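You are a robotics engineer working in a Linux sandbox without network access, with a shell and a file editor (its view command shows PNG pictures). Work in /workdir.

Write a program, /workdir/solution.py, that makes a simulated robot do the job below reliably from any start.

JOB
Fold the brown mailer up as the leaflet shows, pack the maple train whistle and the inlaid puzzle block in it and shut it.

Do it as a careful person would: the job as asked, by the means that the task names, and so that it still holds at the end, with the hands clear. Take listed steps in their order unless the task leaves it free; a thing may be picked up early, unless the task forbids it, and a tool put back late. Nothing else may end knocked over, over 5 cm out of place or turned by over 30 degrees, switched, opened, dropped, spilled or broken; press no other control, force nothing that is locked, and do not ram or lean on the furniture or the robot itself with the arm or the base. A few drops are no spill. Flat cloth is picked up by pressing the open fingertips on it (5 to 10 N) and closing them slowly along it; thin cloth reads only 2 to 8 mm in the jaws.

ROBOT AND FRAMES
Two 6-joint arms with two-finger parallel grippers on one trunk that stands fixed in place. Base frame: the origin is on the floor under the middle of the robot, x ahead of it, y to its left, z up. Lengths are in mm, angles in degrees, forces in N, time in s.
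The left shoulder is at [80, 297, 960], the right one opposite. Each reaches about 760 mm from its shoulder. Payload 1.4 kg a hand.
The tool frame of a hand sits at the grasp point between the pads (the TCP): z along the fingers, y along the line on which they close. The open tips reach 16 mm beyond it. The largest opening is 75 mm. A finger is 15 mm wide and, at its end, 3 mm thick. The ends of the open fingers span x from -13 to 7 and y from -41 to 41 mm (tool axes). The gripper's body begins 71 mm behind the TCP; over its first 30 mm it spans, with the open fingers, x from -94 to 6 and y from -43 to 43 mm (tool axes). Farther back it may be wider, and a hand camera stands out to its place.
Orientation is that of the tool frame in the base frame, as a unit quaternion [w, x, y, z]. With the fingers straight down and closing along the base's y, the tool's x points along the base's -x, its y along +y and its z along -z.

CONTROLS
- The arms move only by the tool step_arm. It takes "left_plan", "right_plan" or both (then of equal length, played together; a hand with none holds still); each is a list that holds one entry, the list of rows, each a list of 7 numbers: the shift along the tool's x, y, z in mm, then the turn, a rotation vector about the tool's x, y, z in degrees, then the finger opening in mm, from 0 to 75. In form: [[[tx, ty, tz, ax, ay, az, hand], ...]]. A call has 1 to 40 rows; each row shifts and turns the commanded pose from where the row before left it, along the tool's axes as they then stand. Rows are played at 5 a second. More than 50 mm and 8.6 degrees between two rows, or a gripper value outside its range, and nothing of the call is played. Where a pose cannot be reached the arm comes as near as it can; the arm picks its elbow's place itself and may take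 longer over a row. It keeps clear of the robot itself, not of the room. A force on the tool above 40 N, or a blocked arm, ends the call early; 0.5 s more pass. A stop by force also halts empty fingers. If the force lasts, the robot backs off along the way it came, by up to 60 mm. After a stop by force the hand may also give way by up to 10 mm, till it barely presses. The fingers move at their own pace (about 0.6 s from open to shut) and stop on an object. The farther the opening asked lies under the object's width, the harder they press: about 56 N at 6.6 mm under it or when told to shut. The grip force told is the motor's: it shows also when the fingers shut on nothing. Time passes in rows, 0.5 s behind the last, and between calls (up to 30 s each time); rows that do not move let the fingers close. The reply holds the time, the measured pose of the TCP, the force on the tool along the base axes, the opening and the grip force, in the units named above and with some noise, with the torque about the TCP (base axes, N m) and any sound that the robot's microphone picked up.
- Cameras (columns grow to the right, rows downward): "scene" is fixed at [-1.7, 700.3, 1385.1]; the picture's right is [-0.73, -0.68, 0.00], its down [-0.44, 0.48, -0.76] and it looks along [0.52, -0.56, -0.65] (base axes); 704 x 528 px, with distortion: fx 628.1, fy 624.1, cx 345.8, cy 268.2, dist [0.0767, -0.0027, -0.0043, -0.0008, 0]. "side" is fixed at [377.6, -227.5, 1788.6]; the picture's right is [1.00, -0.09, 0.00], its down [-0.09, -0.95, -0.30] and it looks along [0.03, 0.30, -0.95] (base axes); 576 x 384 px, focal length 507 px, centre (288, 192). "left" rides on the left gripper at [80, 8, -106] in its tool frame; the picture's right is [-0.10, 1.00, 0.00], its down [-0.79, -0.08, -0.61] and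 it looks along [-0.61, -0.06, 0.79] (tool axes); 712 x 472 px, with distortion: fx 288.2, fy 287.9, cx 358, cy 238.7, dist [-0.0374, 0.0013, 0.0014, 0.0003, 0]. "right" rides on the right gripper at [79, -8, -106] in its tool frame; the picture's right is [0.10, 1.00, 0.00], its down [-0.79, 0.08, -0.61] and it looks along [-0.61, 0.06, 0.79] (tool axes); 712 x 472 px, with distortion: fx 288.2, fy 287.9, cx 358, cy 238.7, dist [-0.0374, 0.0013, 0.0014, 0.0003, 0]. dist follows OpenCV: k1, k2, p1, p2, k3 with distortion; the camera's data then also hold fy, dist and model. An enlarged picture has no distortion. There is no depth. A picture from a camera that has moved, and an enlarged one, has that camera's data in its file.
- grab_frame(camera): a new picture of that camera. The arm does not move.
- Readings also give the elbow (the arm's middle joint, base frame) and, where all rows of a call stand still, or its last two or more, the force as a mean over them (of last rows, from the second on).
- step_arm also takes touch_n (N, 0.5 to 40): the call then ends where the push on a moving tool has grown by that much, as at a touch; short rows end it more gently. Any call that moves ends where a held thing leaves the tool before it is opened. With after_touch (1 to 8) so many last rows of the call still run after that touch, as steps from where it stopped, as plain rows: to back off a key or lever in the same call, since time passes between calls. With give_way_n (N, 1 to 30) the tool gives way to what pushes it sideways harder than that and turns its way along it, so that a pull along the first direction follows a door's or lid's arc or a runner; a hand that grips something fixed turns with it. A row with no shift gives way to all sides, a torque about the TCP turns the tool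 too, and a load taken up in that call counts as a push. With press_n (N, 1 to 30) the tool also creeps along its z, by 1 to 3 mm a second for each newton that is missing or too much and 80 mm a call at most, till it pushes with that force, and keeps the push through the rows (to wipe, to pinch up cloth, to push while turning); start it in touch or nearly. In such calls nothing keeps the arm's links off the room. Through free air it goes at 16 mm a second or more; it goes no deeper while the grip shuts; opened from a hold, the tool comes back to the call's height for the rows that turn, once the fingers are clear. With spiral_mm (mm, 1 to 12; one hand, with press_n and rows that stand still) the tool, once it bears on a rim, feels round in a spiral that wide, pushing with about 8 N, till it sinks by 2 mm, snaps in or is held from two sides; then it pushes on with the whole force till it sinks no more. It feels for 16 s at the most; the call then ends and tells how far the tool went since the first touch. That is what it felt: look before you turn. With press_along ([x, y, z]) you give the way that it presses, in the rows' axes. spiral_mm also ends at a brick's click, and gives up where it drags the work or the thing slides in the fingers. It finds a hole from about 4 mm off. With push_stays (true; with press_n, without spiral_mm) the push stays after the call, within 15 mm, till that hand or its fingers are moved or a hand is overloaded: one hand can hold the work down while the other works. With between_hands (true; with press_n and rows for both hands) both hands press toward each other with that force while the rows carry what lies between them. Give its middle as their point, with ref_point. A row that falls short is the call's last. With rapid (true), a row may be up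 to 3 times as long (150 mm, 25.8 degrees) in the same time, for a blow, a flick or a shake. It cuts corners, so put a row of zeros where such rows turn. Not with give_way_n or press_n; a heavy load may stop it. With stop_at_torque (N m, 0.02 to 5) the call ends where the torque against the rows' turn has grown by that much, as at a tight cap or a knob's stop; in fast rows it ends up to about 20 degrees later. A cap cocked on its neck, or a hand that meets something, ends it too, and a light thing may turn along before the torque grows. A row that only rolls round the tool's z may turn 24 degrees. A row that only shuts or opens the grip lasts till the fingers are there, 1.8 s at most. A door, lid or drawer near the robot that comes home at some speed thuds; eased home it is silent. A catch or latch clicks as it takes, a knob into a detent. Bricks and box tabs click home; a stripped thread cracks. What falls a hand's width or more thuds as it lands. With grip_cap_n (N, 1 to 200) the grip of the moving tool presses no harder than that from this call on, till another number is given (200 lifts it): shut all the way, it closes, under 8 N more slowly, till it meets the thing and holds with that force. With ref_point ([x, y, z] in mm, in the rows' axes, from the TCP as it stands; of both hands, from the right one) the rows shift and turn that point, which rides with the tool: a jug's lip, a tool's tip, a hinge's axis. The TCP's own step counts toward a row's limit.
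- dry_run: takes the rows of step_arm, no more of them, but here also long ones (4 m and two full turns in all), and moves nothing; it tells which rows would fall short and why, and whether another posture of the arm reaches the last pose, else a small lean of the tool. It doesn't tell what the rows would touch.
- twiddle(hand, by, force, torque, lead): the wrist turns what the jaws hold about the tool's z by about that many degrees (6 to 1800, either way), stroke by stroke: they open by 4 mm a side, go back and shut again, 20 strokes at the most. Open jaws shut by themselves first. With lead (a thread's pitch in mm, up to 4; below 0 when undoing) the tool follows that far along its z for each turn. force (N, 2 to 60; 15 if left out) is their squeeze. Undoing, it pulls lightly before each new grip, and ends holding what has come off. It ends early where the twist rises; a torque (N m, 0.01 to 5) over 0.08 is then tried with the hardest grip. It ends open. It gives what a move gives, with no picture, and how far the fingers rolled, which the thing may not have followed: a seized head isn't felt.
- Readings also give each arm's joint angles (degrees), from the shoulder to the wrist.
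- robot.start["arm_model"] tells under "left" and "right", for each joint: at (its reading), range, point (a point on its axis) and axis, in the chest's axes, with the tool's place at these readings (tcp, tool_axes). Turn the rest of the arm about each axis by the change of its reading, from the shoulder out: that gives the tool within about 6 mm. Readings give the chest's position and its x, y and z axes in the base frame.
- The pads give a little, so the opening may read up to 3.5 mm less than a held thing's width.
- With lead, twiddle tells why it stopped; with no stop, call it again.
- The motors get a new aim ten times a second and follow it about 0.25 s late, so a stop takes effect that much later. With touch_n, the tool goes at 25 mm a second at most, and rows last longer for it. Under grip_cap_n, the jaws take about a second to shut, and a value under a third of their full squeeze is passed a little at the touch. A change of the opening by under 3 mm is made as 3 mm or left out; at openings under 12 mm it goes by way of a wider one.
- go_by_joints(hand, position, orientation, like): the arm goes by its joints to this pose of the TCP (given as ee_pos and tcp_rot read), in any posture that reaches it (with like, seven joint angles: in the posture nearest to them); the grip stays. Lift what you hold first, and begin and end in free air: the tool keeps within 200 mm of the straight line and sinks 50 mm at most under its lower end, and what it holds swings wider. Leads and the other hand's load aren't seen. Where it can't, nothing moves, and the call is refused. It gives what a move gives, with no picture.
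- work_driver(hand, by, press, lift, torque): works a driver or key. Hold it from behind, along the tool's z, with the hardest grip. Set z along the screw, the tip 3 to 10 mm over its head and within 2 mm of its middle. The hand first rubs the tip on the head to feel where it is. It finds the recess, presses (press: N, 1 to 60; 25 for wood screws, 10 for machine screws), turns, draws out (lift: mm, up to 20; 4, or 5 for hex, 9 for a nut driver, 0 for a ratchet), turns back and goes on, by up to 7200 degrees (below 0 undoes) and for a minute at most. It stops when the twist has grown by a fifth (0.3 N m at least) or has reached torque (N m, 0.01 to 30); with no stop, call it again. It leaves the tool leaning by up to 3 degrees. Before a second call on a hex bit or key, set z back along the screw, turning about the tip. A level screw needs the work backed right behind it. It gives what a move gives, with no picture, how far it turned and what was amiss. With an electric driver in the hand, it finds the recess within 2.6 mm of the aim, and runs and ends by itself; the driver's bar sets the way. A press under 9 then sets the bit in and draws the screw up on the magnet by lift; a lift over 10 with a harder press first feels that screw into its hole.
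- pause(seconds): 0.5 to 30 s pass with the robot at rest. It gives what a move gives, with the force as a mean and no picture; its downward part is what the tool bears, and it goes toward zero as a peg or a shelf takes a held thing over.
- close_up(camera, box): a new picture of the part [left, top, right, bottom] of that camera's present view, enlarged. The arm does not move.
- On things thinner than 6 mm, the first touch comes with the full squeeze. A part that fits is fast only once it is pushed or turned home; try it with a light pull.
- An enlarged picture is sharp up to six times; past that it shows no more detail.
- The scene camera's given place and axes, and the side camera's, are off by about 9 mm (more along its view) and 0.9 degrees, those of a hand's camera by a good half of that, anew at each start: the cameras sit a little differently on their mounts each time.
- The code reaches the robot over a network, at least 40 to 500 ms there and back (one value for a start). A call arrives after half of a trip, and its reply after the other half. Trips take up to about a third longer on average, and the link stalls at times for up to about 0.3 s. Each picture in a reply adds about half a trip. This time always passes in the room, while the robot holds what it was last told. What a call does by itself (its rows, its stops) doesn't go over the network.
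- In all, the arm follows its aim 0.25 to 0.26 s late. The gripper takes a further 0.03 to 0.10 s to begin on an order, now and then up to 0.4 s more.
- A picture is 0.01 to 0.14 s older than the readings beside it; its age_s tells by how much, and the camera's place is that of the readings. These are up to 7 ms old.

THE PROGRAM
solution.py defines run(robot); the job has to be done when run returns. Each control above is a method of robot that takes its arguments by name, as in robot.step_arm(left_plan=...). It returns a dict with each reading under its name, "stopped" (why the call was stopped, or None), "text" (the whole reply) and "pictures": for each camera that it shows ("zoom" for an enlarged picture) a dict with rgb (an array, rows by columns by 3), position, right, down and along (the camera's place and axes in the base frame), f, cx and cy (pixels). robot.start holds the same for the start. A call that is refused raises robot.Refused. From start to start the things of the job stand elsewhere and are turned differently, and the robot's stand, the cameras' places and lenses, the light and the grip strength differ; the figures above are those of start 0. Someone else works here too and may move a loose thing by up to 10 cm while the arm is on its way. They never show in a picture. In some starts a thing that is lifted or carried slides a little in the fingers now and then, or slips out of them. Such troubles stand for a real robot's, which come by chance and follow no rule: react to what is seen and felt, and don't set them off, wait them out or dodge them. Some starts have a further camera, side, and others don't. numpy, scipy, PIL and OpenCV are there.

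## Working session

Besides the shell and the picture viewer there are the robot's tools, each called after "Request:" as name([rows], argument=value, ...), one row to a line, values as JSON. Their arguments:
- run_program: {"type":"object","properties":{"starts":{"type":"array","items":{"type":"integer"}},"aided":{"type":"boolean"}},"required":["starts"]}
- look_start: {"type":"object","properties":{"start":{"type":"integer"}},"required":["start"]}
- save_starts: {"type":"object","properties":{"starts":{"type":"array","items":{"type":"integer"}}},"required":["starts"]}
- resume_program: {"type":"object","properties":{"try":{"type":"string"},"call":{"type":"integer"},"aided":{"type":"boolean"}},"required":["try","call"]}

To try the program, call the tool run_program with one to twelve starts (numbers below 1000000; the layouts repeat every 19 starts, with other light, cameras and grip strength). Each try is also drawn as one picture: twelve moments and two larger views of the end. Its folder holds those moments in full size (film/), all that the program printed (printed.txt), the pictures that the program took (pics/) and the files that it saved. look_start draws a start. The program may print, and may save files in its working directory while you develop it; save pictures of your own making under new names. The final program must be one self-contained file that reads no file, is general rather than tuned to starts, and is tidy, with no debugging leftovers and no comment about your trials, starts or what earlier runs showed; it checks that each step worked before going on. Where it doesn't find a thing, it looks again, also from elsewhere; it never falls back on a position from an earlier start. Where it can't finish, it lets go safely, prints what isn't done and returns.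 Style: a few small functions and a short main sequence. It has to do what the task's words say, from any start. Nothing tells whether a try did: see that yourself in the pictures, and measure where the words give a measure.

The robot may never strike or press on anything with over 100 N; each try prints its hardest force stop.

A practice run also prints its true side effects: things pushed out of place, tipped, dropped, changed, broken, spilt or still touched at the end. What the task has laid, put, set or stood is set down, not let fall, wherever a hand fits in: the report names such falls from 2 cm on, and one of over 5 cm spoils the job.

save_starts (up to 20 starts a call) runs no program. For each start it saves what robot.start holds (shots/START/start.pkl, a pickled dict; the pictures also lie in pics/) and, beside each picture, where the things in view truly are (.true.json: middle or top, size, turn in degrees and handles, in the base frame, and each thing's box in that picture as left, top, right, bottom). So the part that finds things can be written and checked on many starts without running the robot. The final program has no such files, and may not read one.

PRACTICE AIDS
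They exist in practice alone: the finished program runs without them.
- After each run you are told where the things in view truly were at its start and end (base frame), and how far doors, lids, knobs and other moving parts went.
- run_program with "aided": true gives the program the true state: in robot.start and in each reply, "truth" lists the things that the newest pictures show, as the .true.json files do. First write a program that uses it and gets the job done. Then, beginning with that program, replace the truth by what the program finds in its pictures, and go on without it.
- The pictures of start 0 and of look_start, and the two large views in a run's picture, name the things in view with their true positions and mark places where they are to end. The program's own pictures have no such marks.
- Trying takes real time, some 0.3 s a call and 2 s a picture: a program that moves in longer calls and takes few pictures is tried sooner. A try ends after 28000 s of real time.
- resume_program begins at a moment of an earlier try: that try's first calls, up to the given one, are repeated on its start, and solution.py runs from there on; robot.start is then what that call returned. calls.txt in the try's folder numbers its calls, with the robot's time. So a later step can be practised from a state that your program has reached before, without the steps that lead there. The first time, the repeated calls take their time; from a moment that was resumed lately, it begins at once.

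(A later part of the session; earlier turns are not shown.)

```bash
cd /workdir; cat dev/harness.py dev/dry.py dev/build.py dev/last.sh dev/mont.py; cat dev/model.py
```

```text
"""dev harness round the core: logging, truth, marks for resume"""
import sys,os,re,pickle,copy,builtins,glob,time
sys.path.insert(0,'/workdir/dev')
import core
from core import *
import model, geo
np.set_printoptions(precision=1,suppress=True,linewidth=190)
def log(*a):
    with open('log.txt','a') as f: builtins.print(*a,file=f)
def say(*a): log(*a); builtins.print(*a)
TRUE={'front wall':'front','back wall':'back','lid':'lid','tuck flap':'tuck'}
SHORT={'front':'F','back':'B','lid':'lid','tuck':'tuck'}
for s,k in (('left','L'),('right','R')):
    for a,b_,c in (('outer wall','outer','O'),('wall top','rim','T'),('inner wall','inner','I'),('front ear','front ear','f'),('back ear','back ear','b'),('lid wing','wing','W')):
        TRUE[f'{s} {a}']=f'{s} {b_}'; SHORT[f'{s} {b_}']=k+c
class Dev(Rig):
    def __init__(s,robot):
        super().__init__(robot); s.n=0; s.truth={}; s.marks={}; s.note(robot.start); s.t=0; s.keep=[]
    def note(s,r):
        for t in r.get('truth',[]) or []: s.truth[t['name'].replace('brown mailer ','')]=t
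    def call(s,control,**k):
        s.n+=1
        if s.robot is None:
            for a in s.arms.values(): a.joints=a.goal; a.reading=linkage(a.side,a.goal)[2]; a.width=a.opening
            return {'stopped':None,'text':''}
        try: r=super().call(control,**k)
        except s.robot.Refused as e:
            log('REFUSED',s.n,e); s.n-=1; raise
        s.note(r); s.t=r.get('time',s.t)
        if control not in('grab_frame','close_up'):
            for l in r['text'].split('\n'):
                if l.strip() and not re.match(r'(time|stops so far|left_|right_|chest|(left|right) joints allow)',l): log('   >>',s.n,l[:260])
        return r
    def look(s,camera):
        if s.robot is not None: return super().look(camera)
    def picture(s,camera):
        if s.robot is None: return
        p=super().picture(camera)
        os.makedirs('obs',exist_ok=True)
        data={k:v for k,v in p.data.items() if k!='rgb'}
        pickle.dump(dict(n=s.n,camera=camera,data=data,reading={a.side:a.reading for a in s.arms.values()},width={a.side:a.width for a in s.arms.values()},belief=copy.deepcopy(s.belief),truth=copy.deepcopy(s.truth)),open(f'obs/{s.n:03d}.pkl','wb'))
        return p
    def move(s,paths,*a,**k):
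        worst=(99,); cur={arm:arm.way for arm in s.arms.values()}; low=(99,)
        for leg in range(max(map(len,paths.values()))):
            nxt={arm:(paths[arm][min(leg,len(paths[arm])-1)] if arm in paths else cur[arm]) for arm in cur}
            for arm in paths:
                q=arm.joints_for(nxt[arm].tool); low=min(low,(round(joint_margin(q)),leg,arm.name,q.round().tolist()))
            if np.linalg.norm(nxt[s.left].tool[:3,3]-nxt[s.right].tool[:3,3])<330 and (leg%2==0 or leg==max(map(len,paths.values()))-1):
                worst=min(worst,(round(model.arm_gap(nxt[s.left].tool,nxt[s.left].opening,nxt[s.right].tool,nxt[s.right].opening)),leg))
            cur=nxt
        for arm in paths:
            g=min(model.body_gap(arm.name,w.tool) for w in paths[arm][::2]+paths[arm][-1:])
            if g<5: log('!! platform',s.n+1,arm.name,round(g))
        if worst[0]<8: log('!! hands gap',s.n+1,worst)
        if low[0]<0: log('!! reach',s.n+1,low)
        return super().move(paths,*a,**k)
    def true_angles(s): return {TRUE[k]:t['now'] for k,t in s.truth.items() if k in TRUE}
    def true_place(s):
        m=s.truth['brown mailer']; return vec(*m['centre'][:2],wrapped(m['yaw']+90,180))
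    def state(s):
        if 'brown mailer' not in s.truth: return ''
        a=s.true_angles(); m=s.truth['brown mailer']
        return ' '.join(f'{SHORT[k]}={a[k]:.0f}' for k in HINGES if abs(a.get(k,0))>0.6)+f" | {s.true_place()} z{m['centre'][2]:.0f} t{m.get('tilt')}"
    def tip(s,arm,finger=0): return apply(inverse(s.belief.place)@arm.tool,FINGERTIP+finger*(arm.width/2+1)*Y)
    def st(s,tag,*arms,finger=0):
        log(f'[{s.n}] {tag}',*[f'{a.name[0]}{s.tip(a,finger)} F{(s.belief.place[:3,:3].T@a.force).round().astype(int)} w{a.width:.0f}' for a in arms],s.state())
    def mark(s,name):
        s.marks[name]=pickle.dumps({k:v for k,v in s.__dict__.items() if k not in('robot','marks')})
        pickle.dump(s.marks,open('marks.pkl','wb')); say('MARK',name,s.n,f't={s.t:.0f}',s.state())
    def sync(s,doubt=0.05):
        "take the angles and the place's change from the truth"
        for k,v in s.true_angles().items(): s.belief.reset(k,v,doubt)
        s.belief.mean[s.belief.slots['place']]=s.true_place()+s.gauge
    def set_gauge(s): s.gauge=s.belief['place']-s.true_place(); log('gauge',s.gauge)
    def gaps(s,arm,way=None,lim=8):
        M=arm.tool if way is None else way.tool
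        return model.box_gaps(M,arm.width if way is None else way.opening,{SHORT[k]:v for k,v in s.belief.angles.items()},s.belief.place,arm.name,lim)
def resume(robot,run,name):
    marks=pickle.load(open(glob.glob(f'/workdir/runs/{run}*')[0]+'/marks.pkl','rb'))
    s=Dev.__new__(Dev); s.__dict__.update(pickle.loads(marks[name])); s.robot=robot; s.marks={name:marks[name]}
    for a in s.arms.values() if robot else ():
        before=a.reading; a.read(robot.start) if 'left_ee_pos' in robot.start else None
        if abs(before-a.reading).max()>1: say('RESUME MISMATCH',a.name,before[:3,3],a.reading[:3,3])
    return s
def begin(robot):
    rig=Dev(robot); rig.belief.reset('place',rig.true_place(),(1,1,.3))
    for arm in rig.arms.values(): park(rig,arm,200)
    for arm in (rig.left,rig.right):
        calibrate(rig,arm); park(rig,arm,150); log(arm.name,rig.belief[arm.name],rig.belief.doubt(arm.name))
    rig.set_gauge()
    if 'side' in robot.start['pictures']: rig.picture('side')
    return rig
import sys,os; os.makedirs('/tmp/dry',exist_ok=True); os.chdir('/tmp/dry'); open('log.txt','w'); sys.path.insert(0,'/workdir')
import solution
try: solution.run(None)
finally: print(''.join(l[:200].rstrip()+'\n' for l in open('log.txt') if l.startswith('!!') or '-a' in sys.argv))
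"""concatenate src/*.py into dev/core.py (and, with 'final', solution.py)"""
import glob,sys
def build():
    text='\n\n'.join(open(f).read() for f in sorted(glob.glob('/workdir/src/[a-z]_*.py')))
    open('/workdir/dev/core.py','w').write(text); return text
if __name__=='__main__':
    t=build()
    if 'final' in sys.argv: open('/workdir/solution.py','w').write(t)
    print(t.count('\n'),'lines')
d=$(ls -dt /workdir/runs/${2}* | head -1); echo $d; cut -c1-${1:-200} $d/log.txt
#!/usr/bin/env python3
"""mont.py [run] [-c cols] [-w width] [-n numbers,..] : montage of the pictures a run took"""
import sys,glob,cv2,numpy as np,argparse,os
ap=argparse.ArgumentParser(); ap.add_argument('run',nargs='?'); ap.add_argument('-c',type=int,default=3); ap.add_argument('-w',type=int,default=528); ap.add_argument('-r',default=None); ap.add_argument('-g',default='pics/*.png'); ap.add_argument('-o',default='m'); ap.add_argument('--gamma',type=float,default=1)
a=ap.parse_args()
run=sorted(glob.glob('/workdir/runs/*'),key=os.path.getmtime)[-1] if not a.run else glob.glob(f'/workdir/runs/{a.run}*')[0]
fs=[f for f in sorted(glob.glob(run+'/'+a.g)) if not os.path.basename(f).startswith('000_')]
if a.r: fs=eval('fs['+a.r+']') if ':' in a.r else [fs[int(i)] for i in a.r.split(',')]
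H=a.w*3//4; ims=[]
for f in fs:
    im=cv2.imread(f); k=min(a.w/im.shape[1],H/im.shape[0]); im=cv2.resize(im,None,fx=k,fy=k,interpolation=cv2.INTER_AREA)
    if a.gamma!=1: im=(255*(im/255.)**a.gamma).astype(np.uint8)
    c=np.zeros((H,a.w,3),np.uint8); c[:im.shape[0],:im.shape[1]]=im[:H,:a.w]; cv2.putText(c,os.path.basename(f)[:-4],(4,16),0,0.55,(0,0,255),2); ims.append(c)
while len(ims)%a.c: ims.append(np.zeros_like(ims[0]))
cv2.imwrite(f'/workdir/my/{a.o}.png',np.vstack([np.hstack(ims[i:i+a.c]) for i in range(0,len(ims),a.c)])); print(run,len(fs))
from geo import *
import cv2
from scipy.spatial import ConvexHull, cKDTree
from scipy.spatial.distance import cdist
def mir(p): return [(x,-y) for x,y in p][::-1]
def sym(p): return p+mir(p)
EAR=[(62,95),(116,95),(114,125.5),(100,150.3),(66,150.3),(62,147)]
PAN={'base':(None,None,None,sym([(59,98.2),(-59,98.2)])),
 'F':('base',(-59,0),(0,1),sym([(-59,95.7),(-118.3,95.7)])),
 'B':('base',(59,0),(0,-1),sym([(118.5,95.7),(59,95.7)])),
 'lid':('B',(118.3,0),(0,-1),sym([(233.7,88),(118.5,88)])),
 'tuck':('lid',(233.7,0),(0,-1),sym([(286.5,60),(284,71),(276,80),(264,82.7),(233.7,82.7)]))}
for s,k in ((1,'L'),(-1,'R')):
    m=(lambda p:p) if s>0 else mir
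    PAN[k+'O']=('base',(0,98.2*s),(s,0),m([(60.6,98.2),(60.6,157.5),(-60.6,157.5),(-60.6,98.2)]))
    PAN[k+'T']=(k+'O',(0,157.3*s),(s,0),m([(56.6,157.3),(56.6,164),(-56.6,164),(-56.6,157.3)]))
    PAN[k+'I']=(k+'T',(0,164*s),(s,0),m([(56.3,164),(53.6,222),(-53.6,222),(-56.3,164)]))
    PAN[k+'f']=('F',(0,95*s),(s,0),m([(-x,y) for x,y in EAR][::-1]))
    PAN[k+'b']=('B',(0,95*s),(s,0),m(EAR))
    PAN[k+'W']=('lid',(0,87.7*s),(s,0),m([(121.5,88),(227,88),(209.5,137.5),(170.5,137.5),(154,129.5),(141,121),(132,113),(126,105),(122.3,96)]))
def frames(ang,B=np.eye(4)):
    out={}
    for k,(par,p,ax,_) in PAN.items():
        if par is None: out[k]=B; continue
        R=rot([*ax,0],ang.get(k,0)); c=A([*p,1.5]); out[k]=out[par]@T(c-R@c,R)
    return out
def hull_points(V,step):
    H=ConvexHull(V); pts=[]
    for t in H.simplices:
        a,b,c=V[t]; n=max(1,int(np.ceil(max(np.linalg.norm(a-b),np.linalg.norm(a-c),np.linalg.norm(b-c))/step)))
        i,j=np.meshgrid(np.arange(n+1),np.arange(n+1)); ok=i+j<=n
        pts.append(a+np.outer(i[ok]/n,b-a)+np.outer(j[ok]/n,c-a))
    pts=np.vstack(pts); _,u=np.unique(np.round(pts/(step*.7)),axis=0,return_index=True)
    return np.vstack([pts[u],V])
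def boxV(x,y,z): return A([(a,b,c) for a in x for b in y for c in z],float)
SEC=[(16,-4,2.3,0),(0,-18,4.5,0),(-13,-30,7,0),(-40,-58,18,1.5),(-52,-90,23,2.5),(-60,-94,26,3),(-71,-94,26,3)]
FINGER=[np.vstack([boxV((x,8),(yi,yo),(z,)) for z,x,yo,yi in SEC[i:i+2]]) for i in range(len(SEC)-1)]
ring=lambda r,z:A([(-44+r*np.cos(a),r*np.sin(a),z) for a in np.arange(12)*np.pi/6])
BODY={'plate':boxV((-94,6),(-43,43),(-71,-92)),'motor':np.vstack([ring(30,-92),ring(30,-195)]),'plug':boxV((-94,-72),(-16,16),(-92,-111)),
      'stalk':boxV((-15,80),(-12,12),(-118,-129)),'cam':boxV((-12,12),(-12,12),(-12,12))@rot([0,1,0],-37.5).T+[87,0,-118]}
FP=np.vstack([hull_points(V,3 if i<3 else 5) for i,V in enumerate(FINGER)]); BP={k:hull_points(V*A([1,1.6 if k=='cam' else 1,1]),8) for k,V in BODY.items()}
def gripper_parts(g): return {'f+':FP+[0,g/2,0],'f-':(FP+[0,g/2,0])*[1,-1,1],**BP}
def spheres(hand,q):
    P,ax,M=links(hand,q); O,S,E,Pp,W,_=P; n=ax[1]; ya=ax[4]*SIDE[hand]
    fo=unit(Pp-E); a=rot(n,13.77)@fo; K=Pp-245*a
    out=[]
    for u,v,r in ((S,E,40),(E,K,42),(K,Pp,35),(Pp-20*n,Pp+20*n,36),(W+25*ya,W+50*ya,36),(Pp,W+50*ya,30)):
        for t in np.linspace(0,1,int(np.linalg.norm(u-v)/20)+2): out.append([*(u+(v-u)*t),r])
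    return A(out)
def robot_cloud(hand,M,g,coarse=True):
    pts=np.vstack(list(gripper_parts(g).values()))
    if coarse: pts=pts[::5]
    q=ik(hand,M); S=spheres(hand,q) if q is not None else np.zeros((0,4))
    return tf(M,pts),S
def arm_gap(Ml,gl,Mr,gr):
    (pl,sl),(pr,sr)=robot_cloud('left',Ml,gl),robot_cloud('right',Mr,gr)
    d=cKDTree(pl).query(pr)[0].min()
    for p,s in ((pl,sr),(pr,sl)):
        if len(s): d=min(d,(cdist(p,s[:,:3])-s[:,3]).min())
    if len(sl) and len(sr): d=min(d,(cdist(sl[:,:3],sr[:,:3])-sl[:,3:]-sr[:,3]).min())
    return d
def body_gap(hand,M):
    p,s=robot_cloud(hand,M,75); s=s[-14:]
    f=lambda p:np.where((p[:,0]<160)&(p[:,2]<868),np.maximum(p[:,0]-160,p[:,2]-868),np.hypot(np.maximum(p[:,0]-160,0),np.maximum(p[:,2]-868,0)))
    return min(f(p).min(),(f(s)-s[:,3]).min() if len(s) else 999)
def panel_dist(k,Fk,pts):
    """signed distance of points to panel k"""
    L=tf(inv(Fk),pts); V=A(PAN[k][3],float); E=np.roll(V,-1,0)-V; N=np.column_stack([E[:,1],-E[:,0]]); N/=np.linalg.norm(N,axis=1)[:,None]
    if ((V.mean(0)-V[0])@N[0])>0: N=-N
    d2=((L[:,None,:2]-V)*N).sum(2).max(1); dz=np.abs(L[:,2]-1.5)-1.5
    return np.where((d2<0)&(dz<0),np.maximum(d2,dz),np.hypot(np.maximum(d2,0),np.maximum(dz,0)))
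def box_gaps(M,g,ang,B=np.eye(4),hand=None,lim=12):
    Fs=frames(ang,B); out={}
    for part,pts in gripper_parts(g).items():
        W=tf(M,pts)
        for k in PAN:
            d=panel_dist(k,Fs[k],W); i=d.argmin()
            if d[i]<lim and d[i]<out.get(k,(99,))[0]: out[k]=(round(float(d[i]),1),part,pts[i].round().astype(int).tolist())
        z=tf(inv(B),W)[:,2].min()
        if z<lim and z<out.get('table',(99,))[0]: out['table']=(round(float(z),1),part)
    if hand and ik(hand,M) is not None:
        S=spheres(hand,ik(hand,M))
        for k in PAN:
            d=(panel_dist(k,Fs[k],S[:,:3])-S[:,3]).min()
            if d<lim: out[k+'/arm']=round(float(d))
    return out
def draw(ang,B,hands,eye,size=460,span=520,centre=(20,0,60)):
    """orthographic z-buffer-free sketch; hands: {hand:(M,g)}"""
    v=-unit(eye); r=unit(np.cross(v,[0,0,1.] if abs(v[2])<.99 else [1,0,0])); d=np.cross(v,r); Rb=B[:3,:3]; v,r,d=Rb@v,Rb@r,Rb@d; c=tf(B,centre)
    P=[];C=[]
    for k,Fk in frames(ang,B).items():
        V=A(PAN[k][3],float); lo,hi=V.min(0),V.max(0); G=np.stack(np.meshgrid(np.arange(lo[0],hi[0],.7),np.arange(lo[1],hi[1],.7)),-1).reshape(-1,2); G=np.column_stack([G,np.full(len(G),1.5)])
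        E=np.roll(V,-1,0)-V; N=np.column_stack([E[:,1],-E[:,0]]); N/=np.linalg.norm(N,axis=1)[:,None]
        if ((V.mean(0)-V[0])@N[0])>0: N=-N
        e=((G[:,None,:2]-V)*N).sum(2).max(1); G=G[e<0]; e=e[e<0]
        sh=.55+.45*abs(Fk[:3,2]@unit([.3,.5,.8])); P.append(tf(Fk,G)); C.append(np.where(e[:,None]>-1.5,A([30,50,70]),A([120,175,215])*sh))
    for h,(M,g) in hands.items():
        col=A([200,110,60] if h=='left' else [70,70,210]); global DENSE
        if 'DENSE' not in globals(): DENSE=(np.vstack([hull_points(V,.9) for V in FINGER]),np.vstack([hull_points(V,1) for V in BODY.values()]))
        pts=np.vstack([DENSE[0]+[0,g/2,0],(DENSE[0]+[0,g/2,0])*[1,-1,1],DENSE[1]]); W=tf(M,pts); P.append(W); C.append(col*np.clip(.75-((W-M[:3,3])@v)[:,None]/250+.12*np.sin(pts[:,2:]/3),.25,1.2))
        q=ik(h,M)
        if q is not None:
            u=np.random.default_rng(0).normal(size=(1500,3)); u/=np.linalg.norm(u,axis=1)[:,None]
            for s in spheres(h,q)[-22:]: P.append(s[:3]+u*s[3]); C.append(np.tile(col*.8,(len(u),1)))
    P=np.vstack(P)-c; C=np.vstack(C); o=np.argsort(-(P@v)); P=P[o]; C=C[o]
    x=(P@r*size/span+size/2).astype(int); y=(P@d*size/span+size/2).astype(int); ok=(x>=0)&(y>=0)&(x<size)&(y<size)
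    im=np.full((size,size,3),235,np.uint8); im[y[ok],x[ok]]=np.clip(C[ok],0,255); return im
```

```bash
cd /workdir; cat runs/025_start9/solution.py; echo ------; cat runs/029_start9/solution.py; echo; cat runs/029_start9/log.txt | tail -50; ls runs/029_start9 runs/029_start9/film; ls start0/pics; cat start0/pics/000_scene.true.json 2>/dev/null | head -80
```

```text
import sys; sys.path.insert(0,'/workdir/dev')
from harness import *
def crease(b,name):
    p=PANELS[name]; return panel_poses(b.place,b.angles)[p.parent]@pose(p.hinge*(1,1,0),axes_from(Z,np.cross(p.axis,Z)))
def pry(rig,arm,name,y,width,f,cap,tilt,op0=75,D=10,top=45,end=-.5):
    log('---',name,f,cap,tilt,D)
    rig.sync(); C=crease(rig.belief,name); y=y*np.sum(PANELS[name].axis)
    def A(lean,z,op,f=0,cmd=None,h=None):
        rot=turn(Y,lean)@aim(h or hd,90); fin=np.sign(rot[0,1])
        w=touch((D,y,z),rot,op,fin,(0,0,-f)).within(C)
        return w if cmd is None else replace(w,opening=cmd)
    hd=max((90,-90),key=lambda h:min(joint_margin(arm.joints_for(A(l,3,75,h=h).tool)) for l in (0,top)))
    fin=np.sign(aim(hd,90)[0,1])
    def st(t): log(t,*[apply(inverse(C)@arm.tool,FINGERTIP+k*fin*(arm.width/2)*Y) for k in (1,-1)],arm.width,(C[:3,:3].T@arm.force).round(),rig.state())
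    travel(rig,arm,A(tilt,15,op0),80); rig.settle(arm)
    rig.move({arm:[A(tilt,3,op0),A(tilt,3,op0,f)]},pace=6,rest=2); st('down')
    w=width+D
    rig.move({arm:[A(tilt,3,w,f,0)]*2+[A(l,3,w,f,0) for l in np.linspace(tilt,end,10)]},rest=1,grip_cap_n=cap); st('shut')
    w=arm.width
    rig.move({arm:[A(a,3,w-a/15,f,0) for a in (4,8,12,top)]},pace=12); st(top)
    rig.move({arm:[A(top,3,75,3),A(top,15,75)]},rest=2)
    rig.move({arm:[A(20,70,75)]},rest=2); st('up')
def run(robot):
    rig=resume(robot,'020','cal'); L,R=rig.left,rig.right
    for f,cap in ((14,8),(14,8),(16,10)):
        pry(rig,L,'front',40,59.3,f,cap,-3.5,end=-1.5)
        if rig.true_angles()['front']>15: break
    else: return
    rig.mark('pried')
    rig.sync(); P=rig.belief.place
    H=lambda z,f=0:touch((50,-45,z),aim(90,50),75,push=(0,0,-f)).within(P)
    rot=turn(Y,-30)@aim(-90,52); sg=70
    def S(a,back=0):
        c,s=cos_sin(a); p=vec(-59,35,1.5)+59*vec(-c,0,s)-(4+back)*vec(s,0,c); c,s=cos_sin(max(a,sg))
        return touch(p-14*vec(-c,0,s),rot).within(P)
    travel(rig,L,S(23).shifted(P[:3,0]*-15),80); travel(rig,R,H(18),100); rig.settle(L,R); rig.st('hover',L,R)
    rig.move({R:[H(4),H(4,18)]},pace=8,rest=2); rig.st('down',L,R)
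    for a in (23,40,60,80,100,120,135,150,160):
        rig.move({L:[S(a)]},pace=6); rig.st(a,L)
    rig.mark('over')
    if rig.true_angles()['front']<100: return
    for t in (30,30,60,120,None):
        rig.move({L:[S(a) for a in (130,100,70,50)]},rest=2,pace=10); rig.st('out',L)
        if t is None: break
        rig.move({L:[S(a) for a in (70,100,130,160)]},rest=2,pace=10); rig.st('in',L)
        for i in range(t//30): rig.call('pause',seconds=30)
        rig.st(f'held {t}',L)
    for i in range(3): rig.call('pause',seconds=20); rig.st('free',L)
------
import sys; sys.path.insert(0,'/workdir/dev')
from harness import *
def run(robot):
    rig=resume(robot,'025','pried'); L,R=rig.left,rig.right
    rig.sync(); P=rig.belief.place
    H=lambda z,f=0:touch((48,20,z),aim(-90,70),75,push=(0,0,-f)).within(P)
    rot=turn(Y,-30)@aim(90,50); sg=70
    def S(a,f=0):
        c,s=cos_sin(a); n=vec(s,0,c); p=vec(-59,-70,1.5)+59*vec(-c,0,s)-6*n; c,s=cos_sin(max(a,sg))
        return touch(p-14*vec(-c,0,s),rot,push=f*n).within(P)
    travel(rig,L,H(18),80); travel(rig,R,S(23).shifted(P[:3,0]*-15),80); rig.settle(L,R); rig.st('hover',L,R)
    rig.move({L:[H(4),H(4,18)]},pace=8,rest=2); rig.st('down',L,R)
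    def sweep(angles,f):
        for a in angles:
            for k in range(4):
                w=S(a,f); rig.move({R:[w]},pace=8,rest=0)
                lag=(apply(w.tool,FINGERTIP)-apply(R.tool,FINGERTIP))@P[:3,:3]@vec(cos_sin(a)[1],0,cos_sin(a)[0])
                f=np.clip(f+.2*lag,0,14)
                if lag<4: break
            if a>130: rig.st(f'{a} k{k} f{f:.1f} lag{lag:.0f}',R)
            if lag>=4: break
        return f
    rig.move({R:[S(23)]},pace=8)
    f=sweep(range(30,139,12),3.5)
    rig.mark('over')
    for t in (20,60,150,None):
        rig.move({R:[S(a,k) for a,k in ((120,3),(100,1),(80,0),(60,0),(45,0))]},rest=2,pace=10); rig.st('out',R)
        if t is None: break
        rig.move({R:[S(60),S(72)]},pace=10); sweep(range(84,139,9),2)
        for i in range(0,t,30): rig.call('pause',seconds=min(30,t-i))
        rig.st(f'held {t}',R)
    for i in range(2): rig.call('pause',seconds=20); rig.st('free',R)
    rig.mark('held')

[53] hover l[47.9 20.  17. ] F[ 0 -1  0] w75 r[-125.7  -69.8    5. ] F[-9 -7  9] w0 F=22 | [413. 167.   8.] z742 t0
[54] down l[45.3 21.   2.1] F[ 3  0 19] w75 r[-124.1  -68.8    5.8] F[-2 -2  2] w0 F=22 | [413. 167.   8.] z741 t0
[66] 138 k0 f4.7 lag-2 r[-32.7 -73.6  30.9] F[-8 -3  6] w0 F=136 Lf=-2 Rf=-2 | [414. 167.   8.] z741 t0
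MARK over 66 t=139 F=136 Lf=-2 Rf=-2 | [414. 167.   8.] z741 t0
[67] out r[-92.6 -69.   28.4] F[0 0 2] w0 F=69 Lf=-1 Rf=-1 | [414. 167.   8.] z741 t0
[75] 138 k0 f1.5 lag2 r[-32.9 -65.1  36.1] F[-5 -2  4] w0 F=130 Lf=-1 Rf=-1 | [414. 167.   8.] z741 t0
[76] held 20 r[-30.7 -65.4  36.6] F[-4 -1  3] w0 F=132 Lf=-1 Rf=-1 | [414. 167.   8.] z741 t0
[77] out r[-94.3 -69.8  28. ] F[ 0 -1  1] w0 F=77 Lf=-1 Rf=-1 | [414. 167.   8.] z741 t0
[85] 138 k0 f1.2 lag2 r[-32.7 -66.9  36.3] F[-4 -1  4] w0 F=131 Lf=-1 Rf=-1 | [414. 167.   8.] z741 t0
[87] held 60 r[-29.7 -66.2  36.4] F[-4  0  3] w0 F=134 Lf=-1 Rf=-1 | [414. 167.   8.] z741 t0
[88] out r[-93.1 -70.4  28.1] F[0 0 2] w0 F=79 Lf=-1 Rf=-1 | [414. 167.   8.] z741 t0
[96] 138 k0 f1.1 lag3 r[-30.9 -63.9  39. ] F[-5 -3  3] w0 F=130 Lf=-1 Rf=-1 | [414. 167.   8.] z741 t0
[101] held 150 r[-27.7 -64.6  38.5] F[-2  0  2] w0 F=134 Lf=-1 Rf=-1 | [414. 166.   8.] z741 t0
[102] out r[-92.6 -69.   28.8] F[1 0 2] w0 F=79 Lf=-1 Rf=-1 | [414. 166.   8.] z741 t0
[103] free r[-93.7 -69.4  27.4] F[0 0 1] w0 F=79 Lf=-1 Rf=-1 | [414. 166.   8.] z741 t0
[104] free r[-94.6 -69.9  26.2] F[0 0 1] w0 F=79 Lf=-1 Rf=-1 | [414. 166.   8.] z741 t0
MARK held 104 t=452 F=79 Lf=-1 Rf=-1 | [414. 166.   8.] z741 t0
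runs/029_start9:
calls.txt
film
film.png
log.txt
marks.pkl
printed.txt
solution.py

runs/029_start9/film:
00_102s.png
01_113s.png
02_128s.png
03_135s.png
04_171s.png
05_180s.png
06_243s.png
07_285s.png
08_346s.png
09_377s.png
10_431s.png
11_452s.png
000_left.json
000_left.png
000_right.json
000_right.png
000_scene.json
000_scene.png
000_side.json
000_side.png
```

View /workdir/start0/pics/000_scene.png

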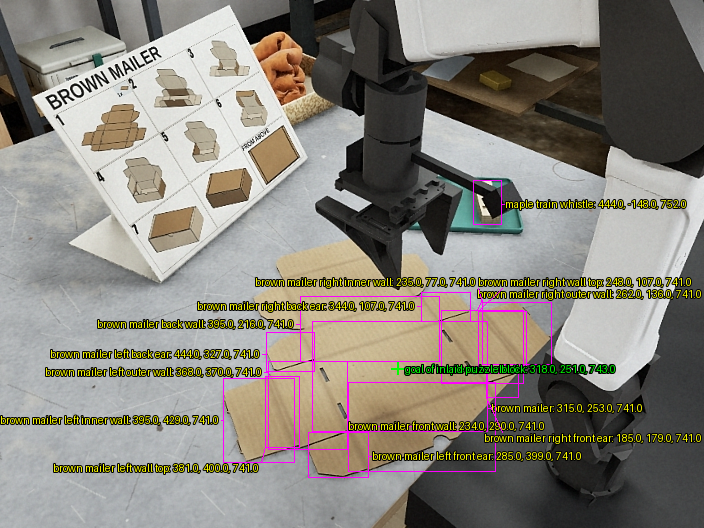

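```bash
cd /workdir/dev; cat top.py; python3 top.py; cat ../shots/9/pics/000_scene.true.json | head -c 3000; ls ../shots/9 ../shots/9/pics
```

```text
import sys; sys.path.insert(0,'/workdir/dev')
from lib import *
def rect(p,xs,ys,z=742):
    X,Y=np.meshgrid(xs,ys,indexing='ij'); P=np.stack([X,Y,0*X+z],-1).reshape(-1,3)
    uv=proj(p,P).reshape(*X.shape,2).astype(np.float32)
    return cv2.remap(p['rgb'][...,::-1].copy(),uv[...,0],uv[...,1],cv2.INTER_LINEAR)
if __name__=='__main__':
    ims=[]; k=3
    for s in range(19):
        d=pickle.load(open(f'/workdir/shots/{s}/start.pkl','rb'))
        xs=np.arange(950,-50,-k); ys=np.arange(650,-550,-k)
        a=rect(d['pictures']['side'],xs,ys); c=rect(d['pictures']['scene'],xs,ys)
        m=(a.max(2)<75)&(c.max(2)>a.max(2)); a[m]=c[m]
        for x,y in ((60,300),(60,-300),(400,0)): cv2.drawMarker(a,(int((650-y)/k),int((950-x)/k)),(0,0,255),0,10)
        cv2.putText(a,str(s),(5,25),0,0.9,(0,0,255),2); ims.append(a)
    ims.append(ims[0]*0)
    cv2.imwrite('/workdir/my/m.png',np.vstack([np.hstack(ims[i:i+5]) for i in range(0,20,5)]))
{"time_s": 0.0, "things": [{"name": "brown mailer", "centre": [409.0, 166.0, 741.0], "size": [196.0, 118.0, 3.0], "yaw": -82.0, "tilt": 0, "foot_top_z": [740.0, 743.0], "box": [275, 296, 351, 374]}, {"name": "maple train whistle", "centre": [441.0, -247.0, 752.0], "size": [110.0, 32.0, 17.0], "yaw": -82.0, "tilt": 0, "foot_top_z": [744.0, 761.0], "box": [412, 222, 447, 255]}, {"name": "brown mailer inside", "top": [413.0, 167.0, 743.0], "size": [152.0, 91.0], "yaw": -82.0}, {"name": "inlaid puzzle block", "centre": [528.0, -239.0, 752.0], "size": [75.0, 48.0, 17.0], "yaw": -89.0, "tilt": 0, "foot_top_z": [744.0, 761.0], "box": [390, 209, 421, 235]}, {"name": "brown mailer front wall", "centre":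 [322.0, 154.0, 741.0], "moves": "turns", "axis": [-0.14, 0.99, 0.0], "pivot": [350.0, 158.0, 741.0], "now": 0.0, "shut_open": [90.0, 0.0], "box": [313, 336, 362, 388]}, {"name": "brown mailer right front ear", "centre": [340.0, 34.0, 741.0], "handles": [[347.0, 14.0, 741.0]], "moves": "turns", "axis": [-0.99, -0.14, 0.0], "pivot": [334.0, 60.0, 741.0], "now": -0.0, "shut_open": [90.0, 0.0]}, {"name": "brown mailer left front ear", "centre": [305.0, 274.0, 741.0], "handles": [[306.0, 295.0, 741.0]], "moves": "turns", "axis": [0.99, 0.14, 0.0], "pivot": [307.0, 247.0, 741.0], "now": -0.0, "shut_open": [90.0, 0.0], "box": [299, 374, 330, 400]}, {"name": "brown mailer right outer wall", "centre": [427.0, 40.0, 741.0], "moves": "turns", "axis": [-0.99, -0.14, 0.0], "pivot": [423.0, 69.0, 741.0], "now": -0.0, "shut_open": [90.0, 0.0]}, {"name": "brown mailer right wall top", "centre": [432.0, 7.0, 741.0], "moves": "turns", "axis": [-0.99, -0.14, 0.0], "pivot": [432.0, 11.0, 741.0], "now": 0.0, "shut_open": [90.0, 0.0], "box": [364, 293, 372, 299]}, {"name": "brown mailer left outer wall", "centre": [390.0, 293.0, 741.0], "moves": "turns", "axis": [0.99, 0.14, 0.0], "pivot": [395.0, 264.0, 741.0], "now": -0.0, "shut_open": [90.0, 0.0], "box": [257, 347, 312, 392]}, {"name": "brown mailer back wall", "centre": [497.0, 179.0, 741.0], "moves": "turns", "axis": [0.14, -0.99, 0.0], "pivot": [467.0, 175.0, 741.0], "now": -0.0, "shut_open": [90.0, 0.0], "box": [259, 284, 328, 345]}, {"name": "brown mailer right inner wall", "centre": [437.0, -25.0, 741.0], "handles": [[440.0, -46.0, 741.0]], "moves": "turns", "axis": [-0.99, -0.14, 0.0], "pivot": [433.0, 4.0, 741.0], "now": 0.0, "shut_open": [90.0, 0.0], "box": [364, 292, 379, 299]}, {"name": "brown mailer left wall top", "centre": [386.0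, 326.0, 741.0], "moves": "turns", "axis": [0.99, 0.14, 0.0], "pivot": [386.0, 322.0, 741.0], "now": 0.0, "shut_open": [90.0, 0.0], "box": [257, 364, 293, 392]}, {"name": "brown mailer right back ear", "centre": [513.0, 59.0, 741.0], "handles": [[512.0, 38.0, 741.0]], "moves": "turns", "axis": [-0.99, -0.14, 0.0], "pivot": [511.0, 85.0, 741.0], "now": 0.0, "shut_open": [90.0, 0.0], "box": [312, 275, 334, 296]}, {"name": "brown mailer left inner wall", "centre": [381.0, 357.0, 741.0], "h../shots/9:
pics
start.pkl

../shots/9/pics:
000_left.json
000_left.png
000_left.true.json
000_right.json
000_right.png
000_right.true.json
000_scene.json
000_scene.png
000_scene.true.json
000_side.json
000_side.png
000_side.true.json
```

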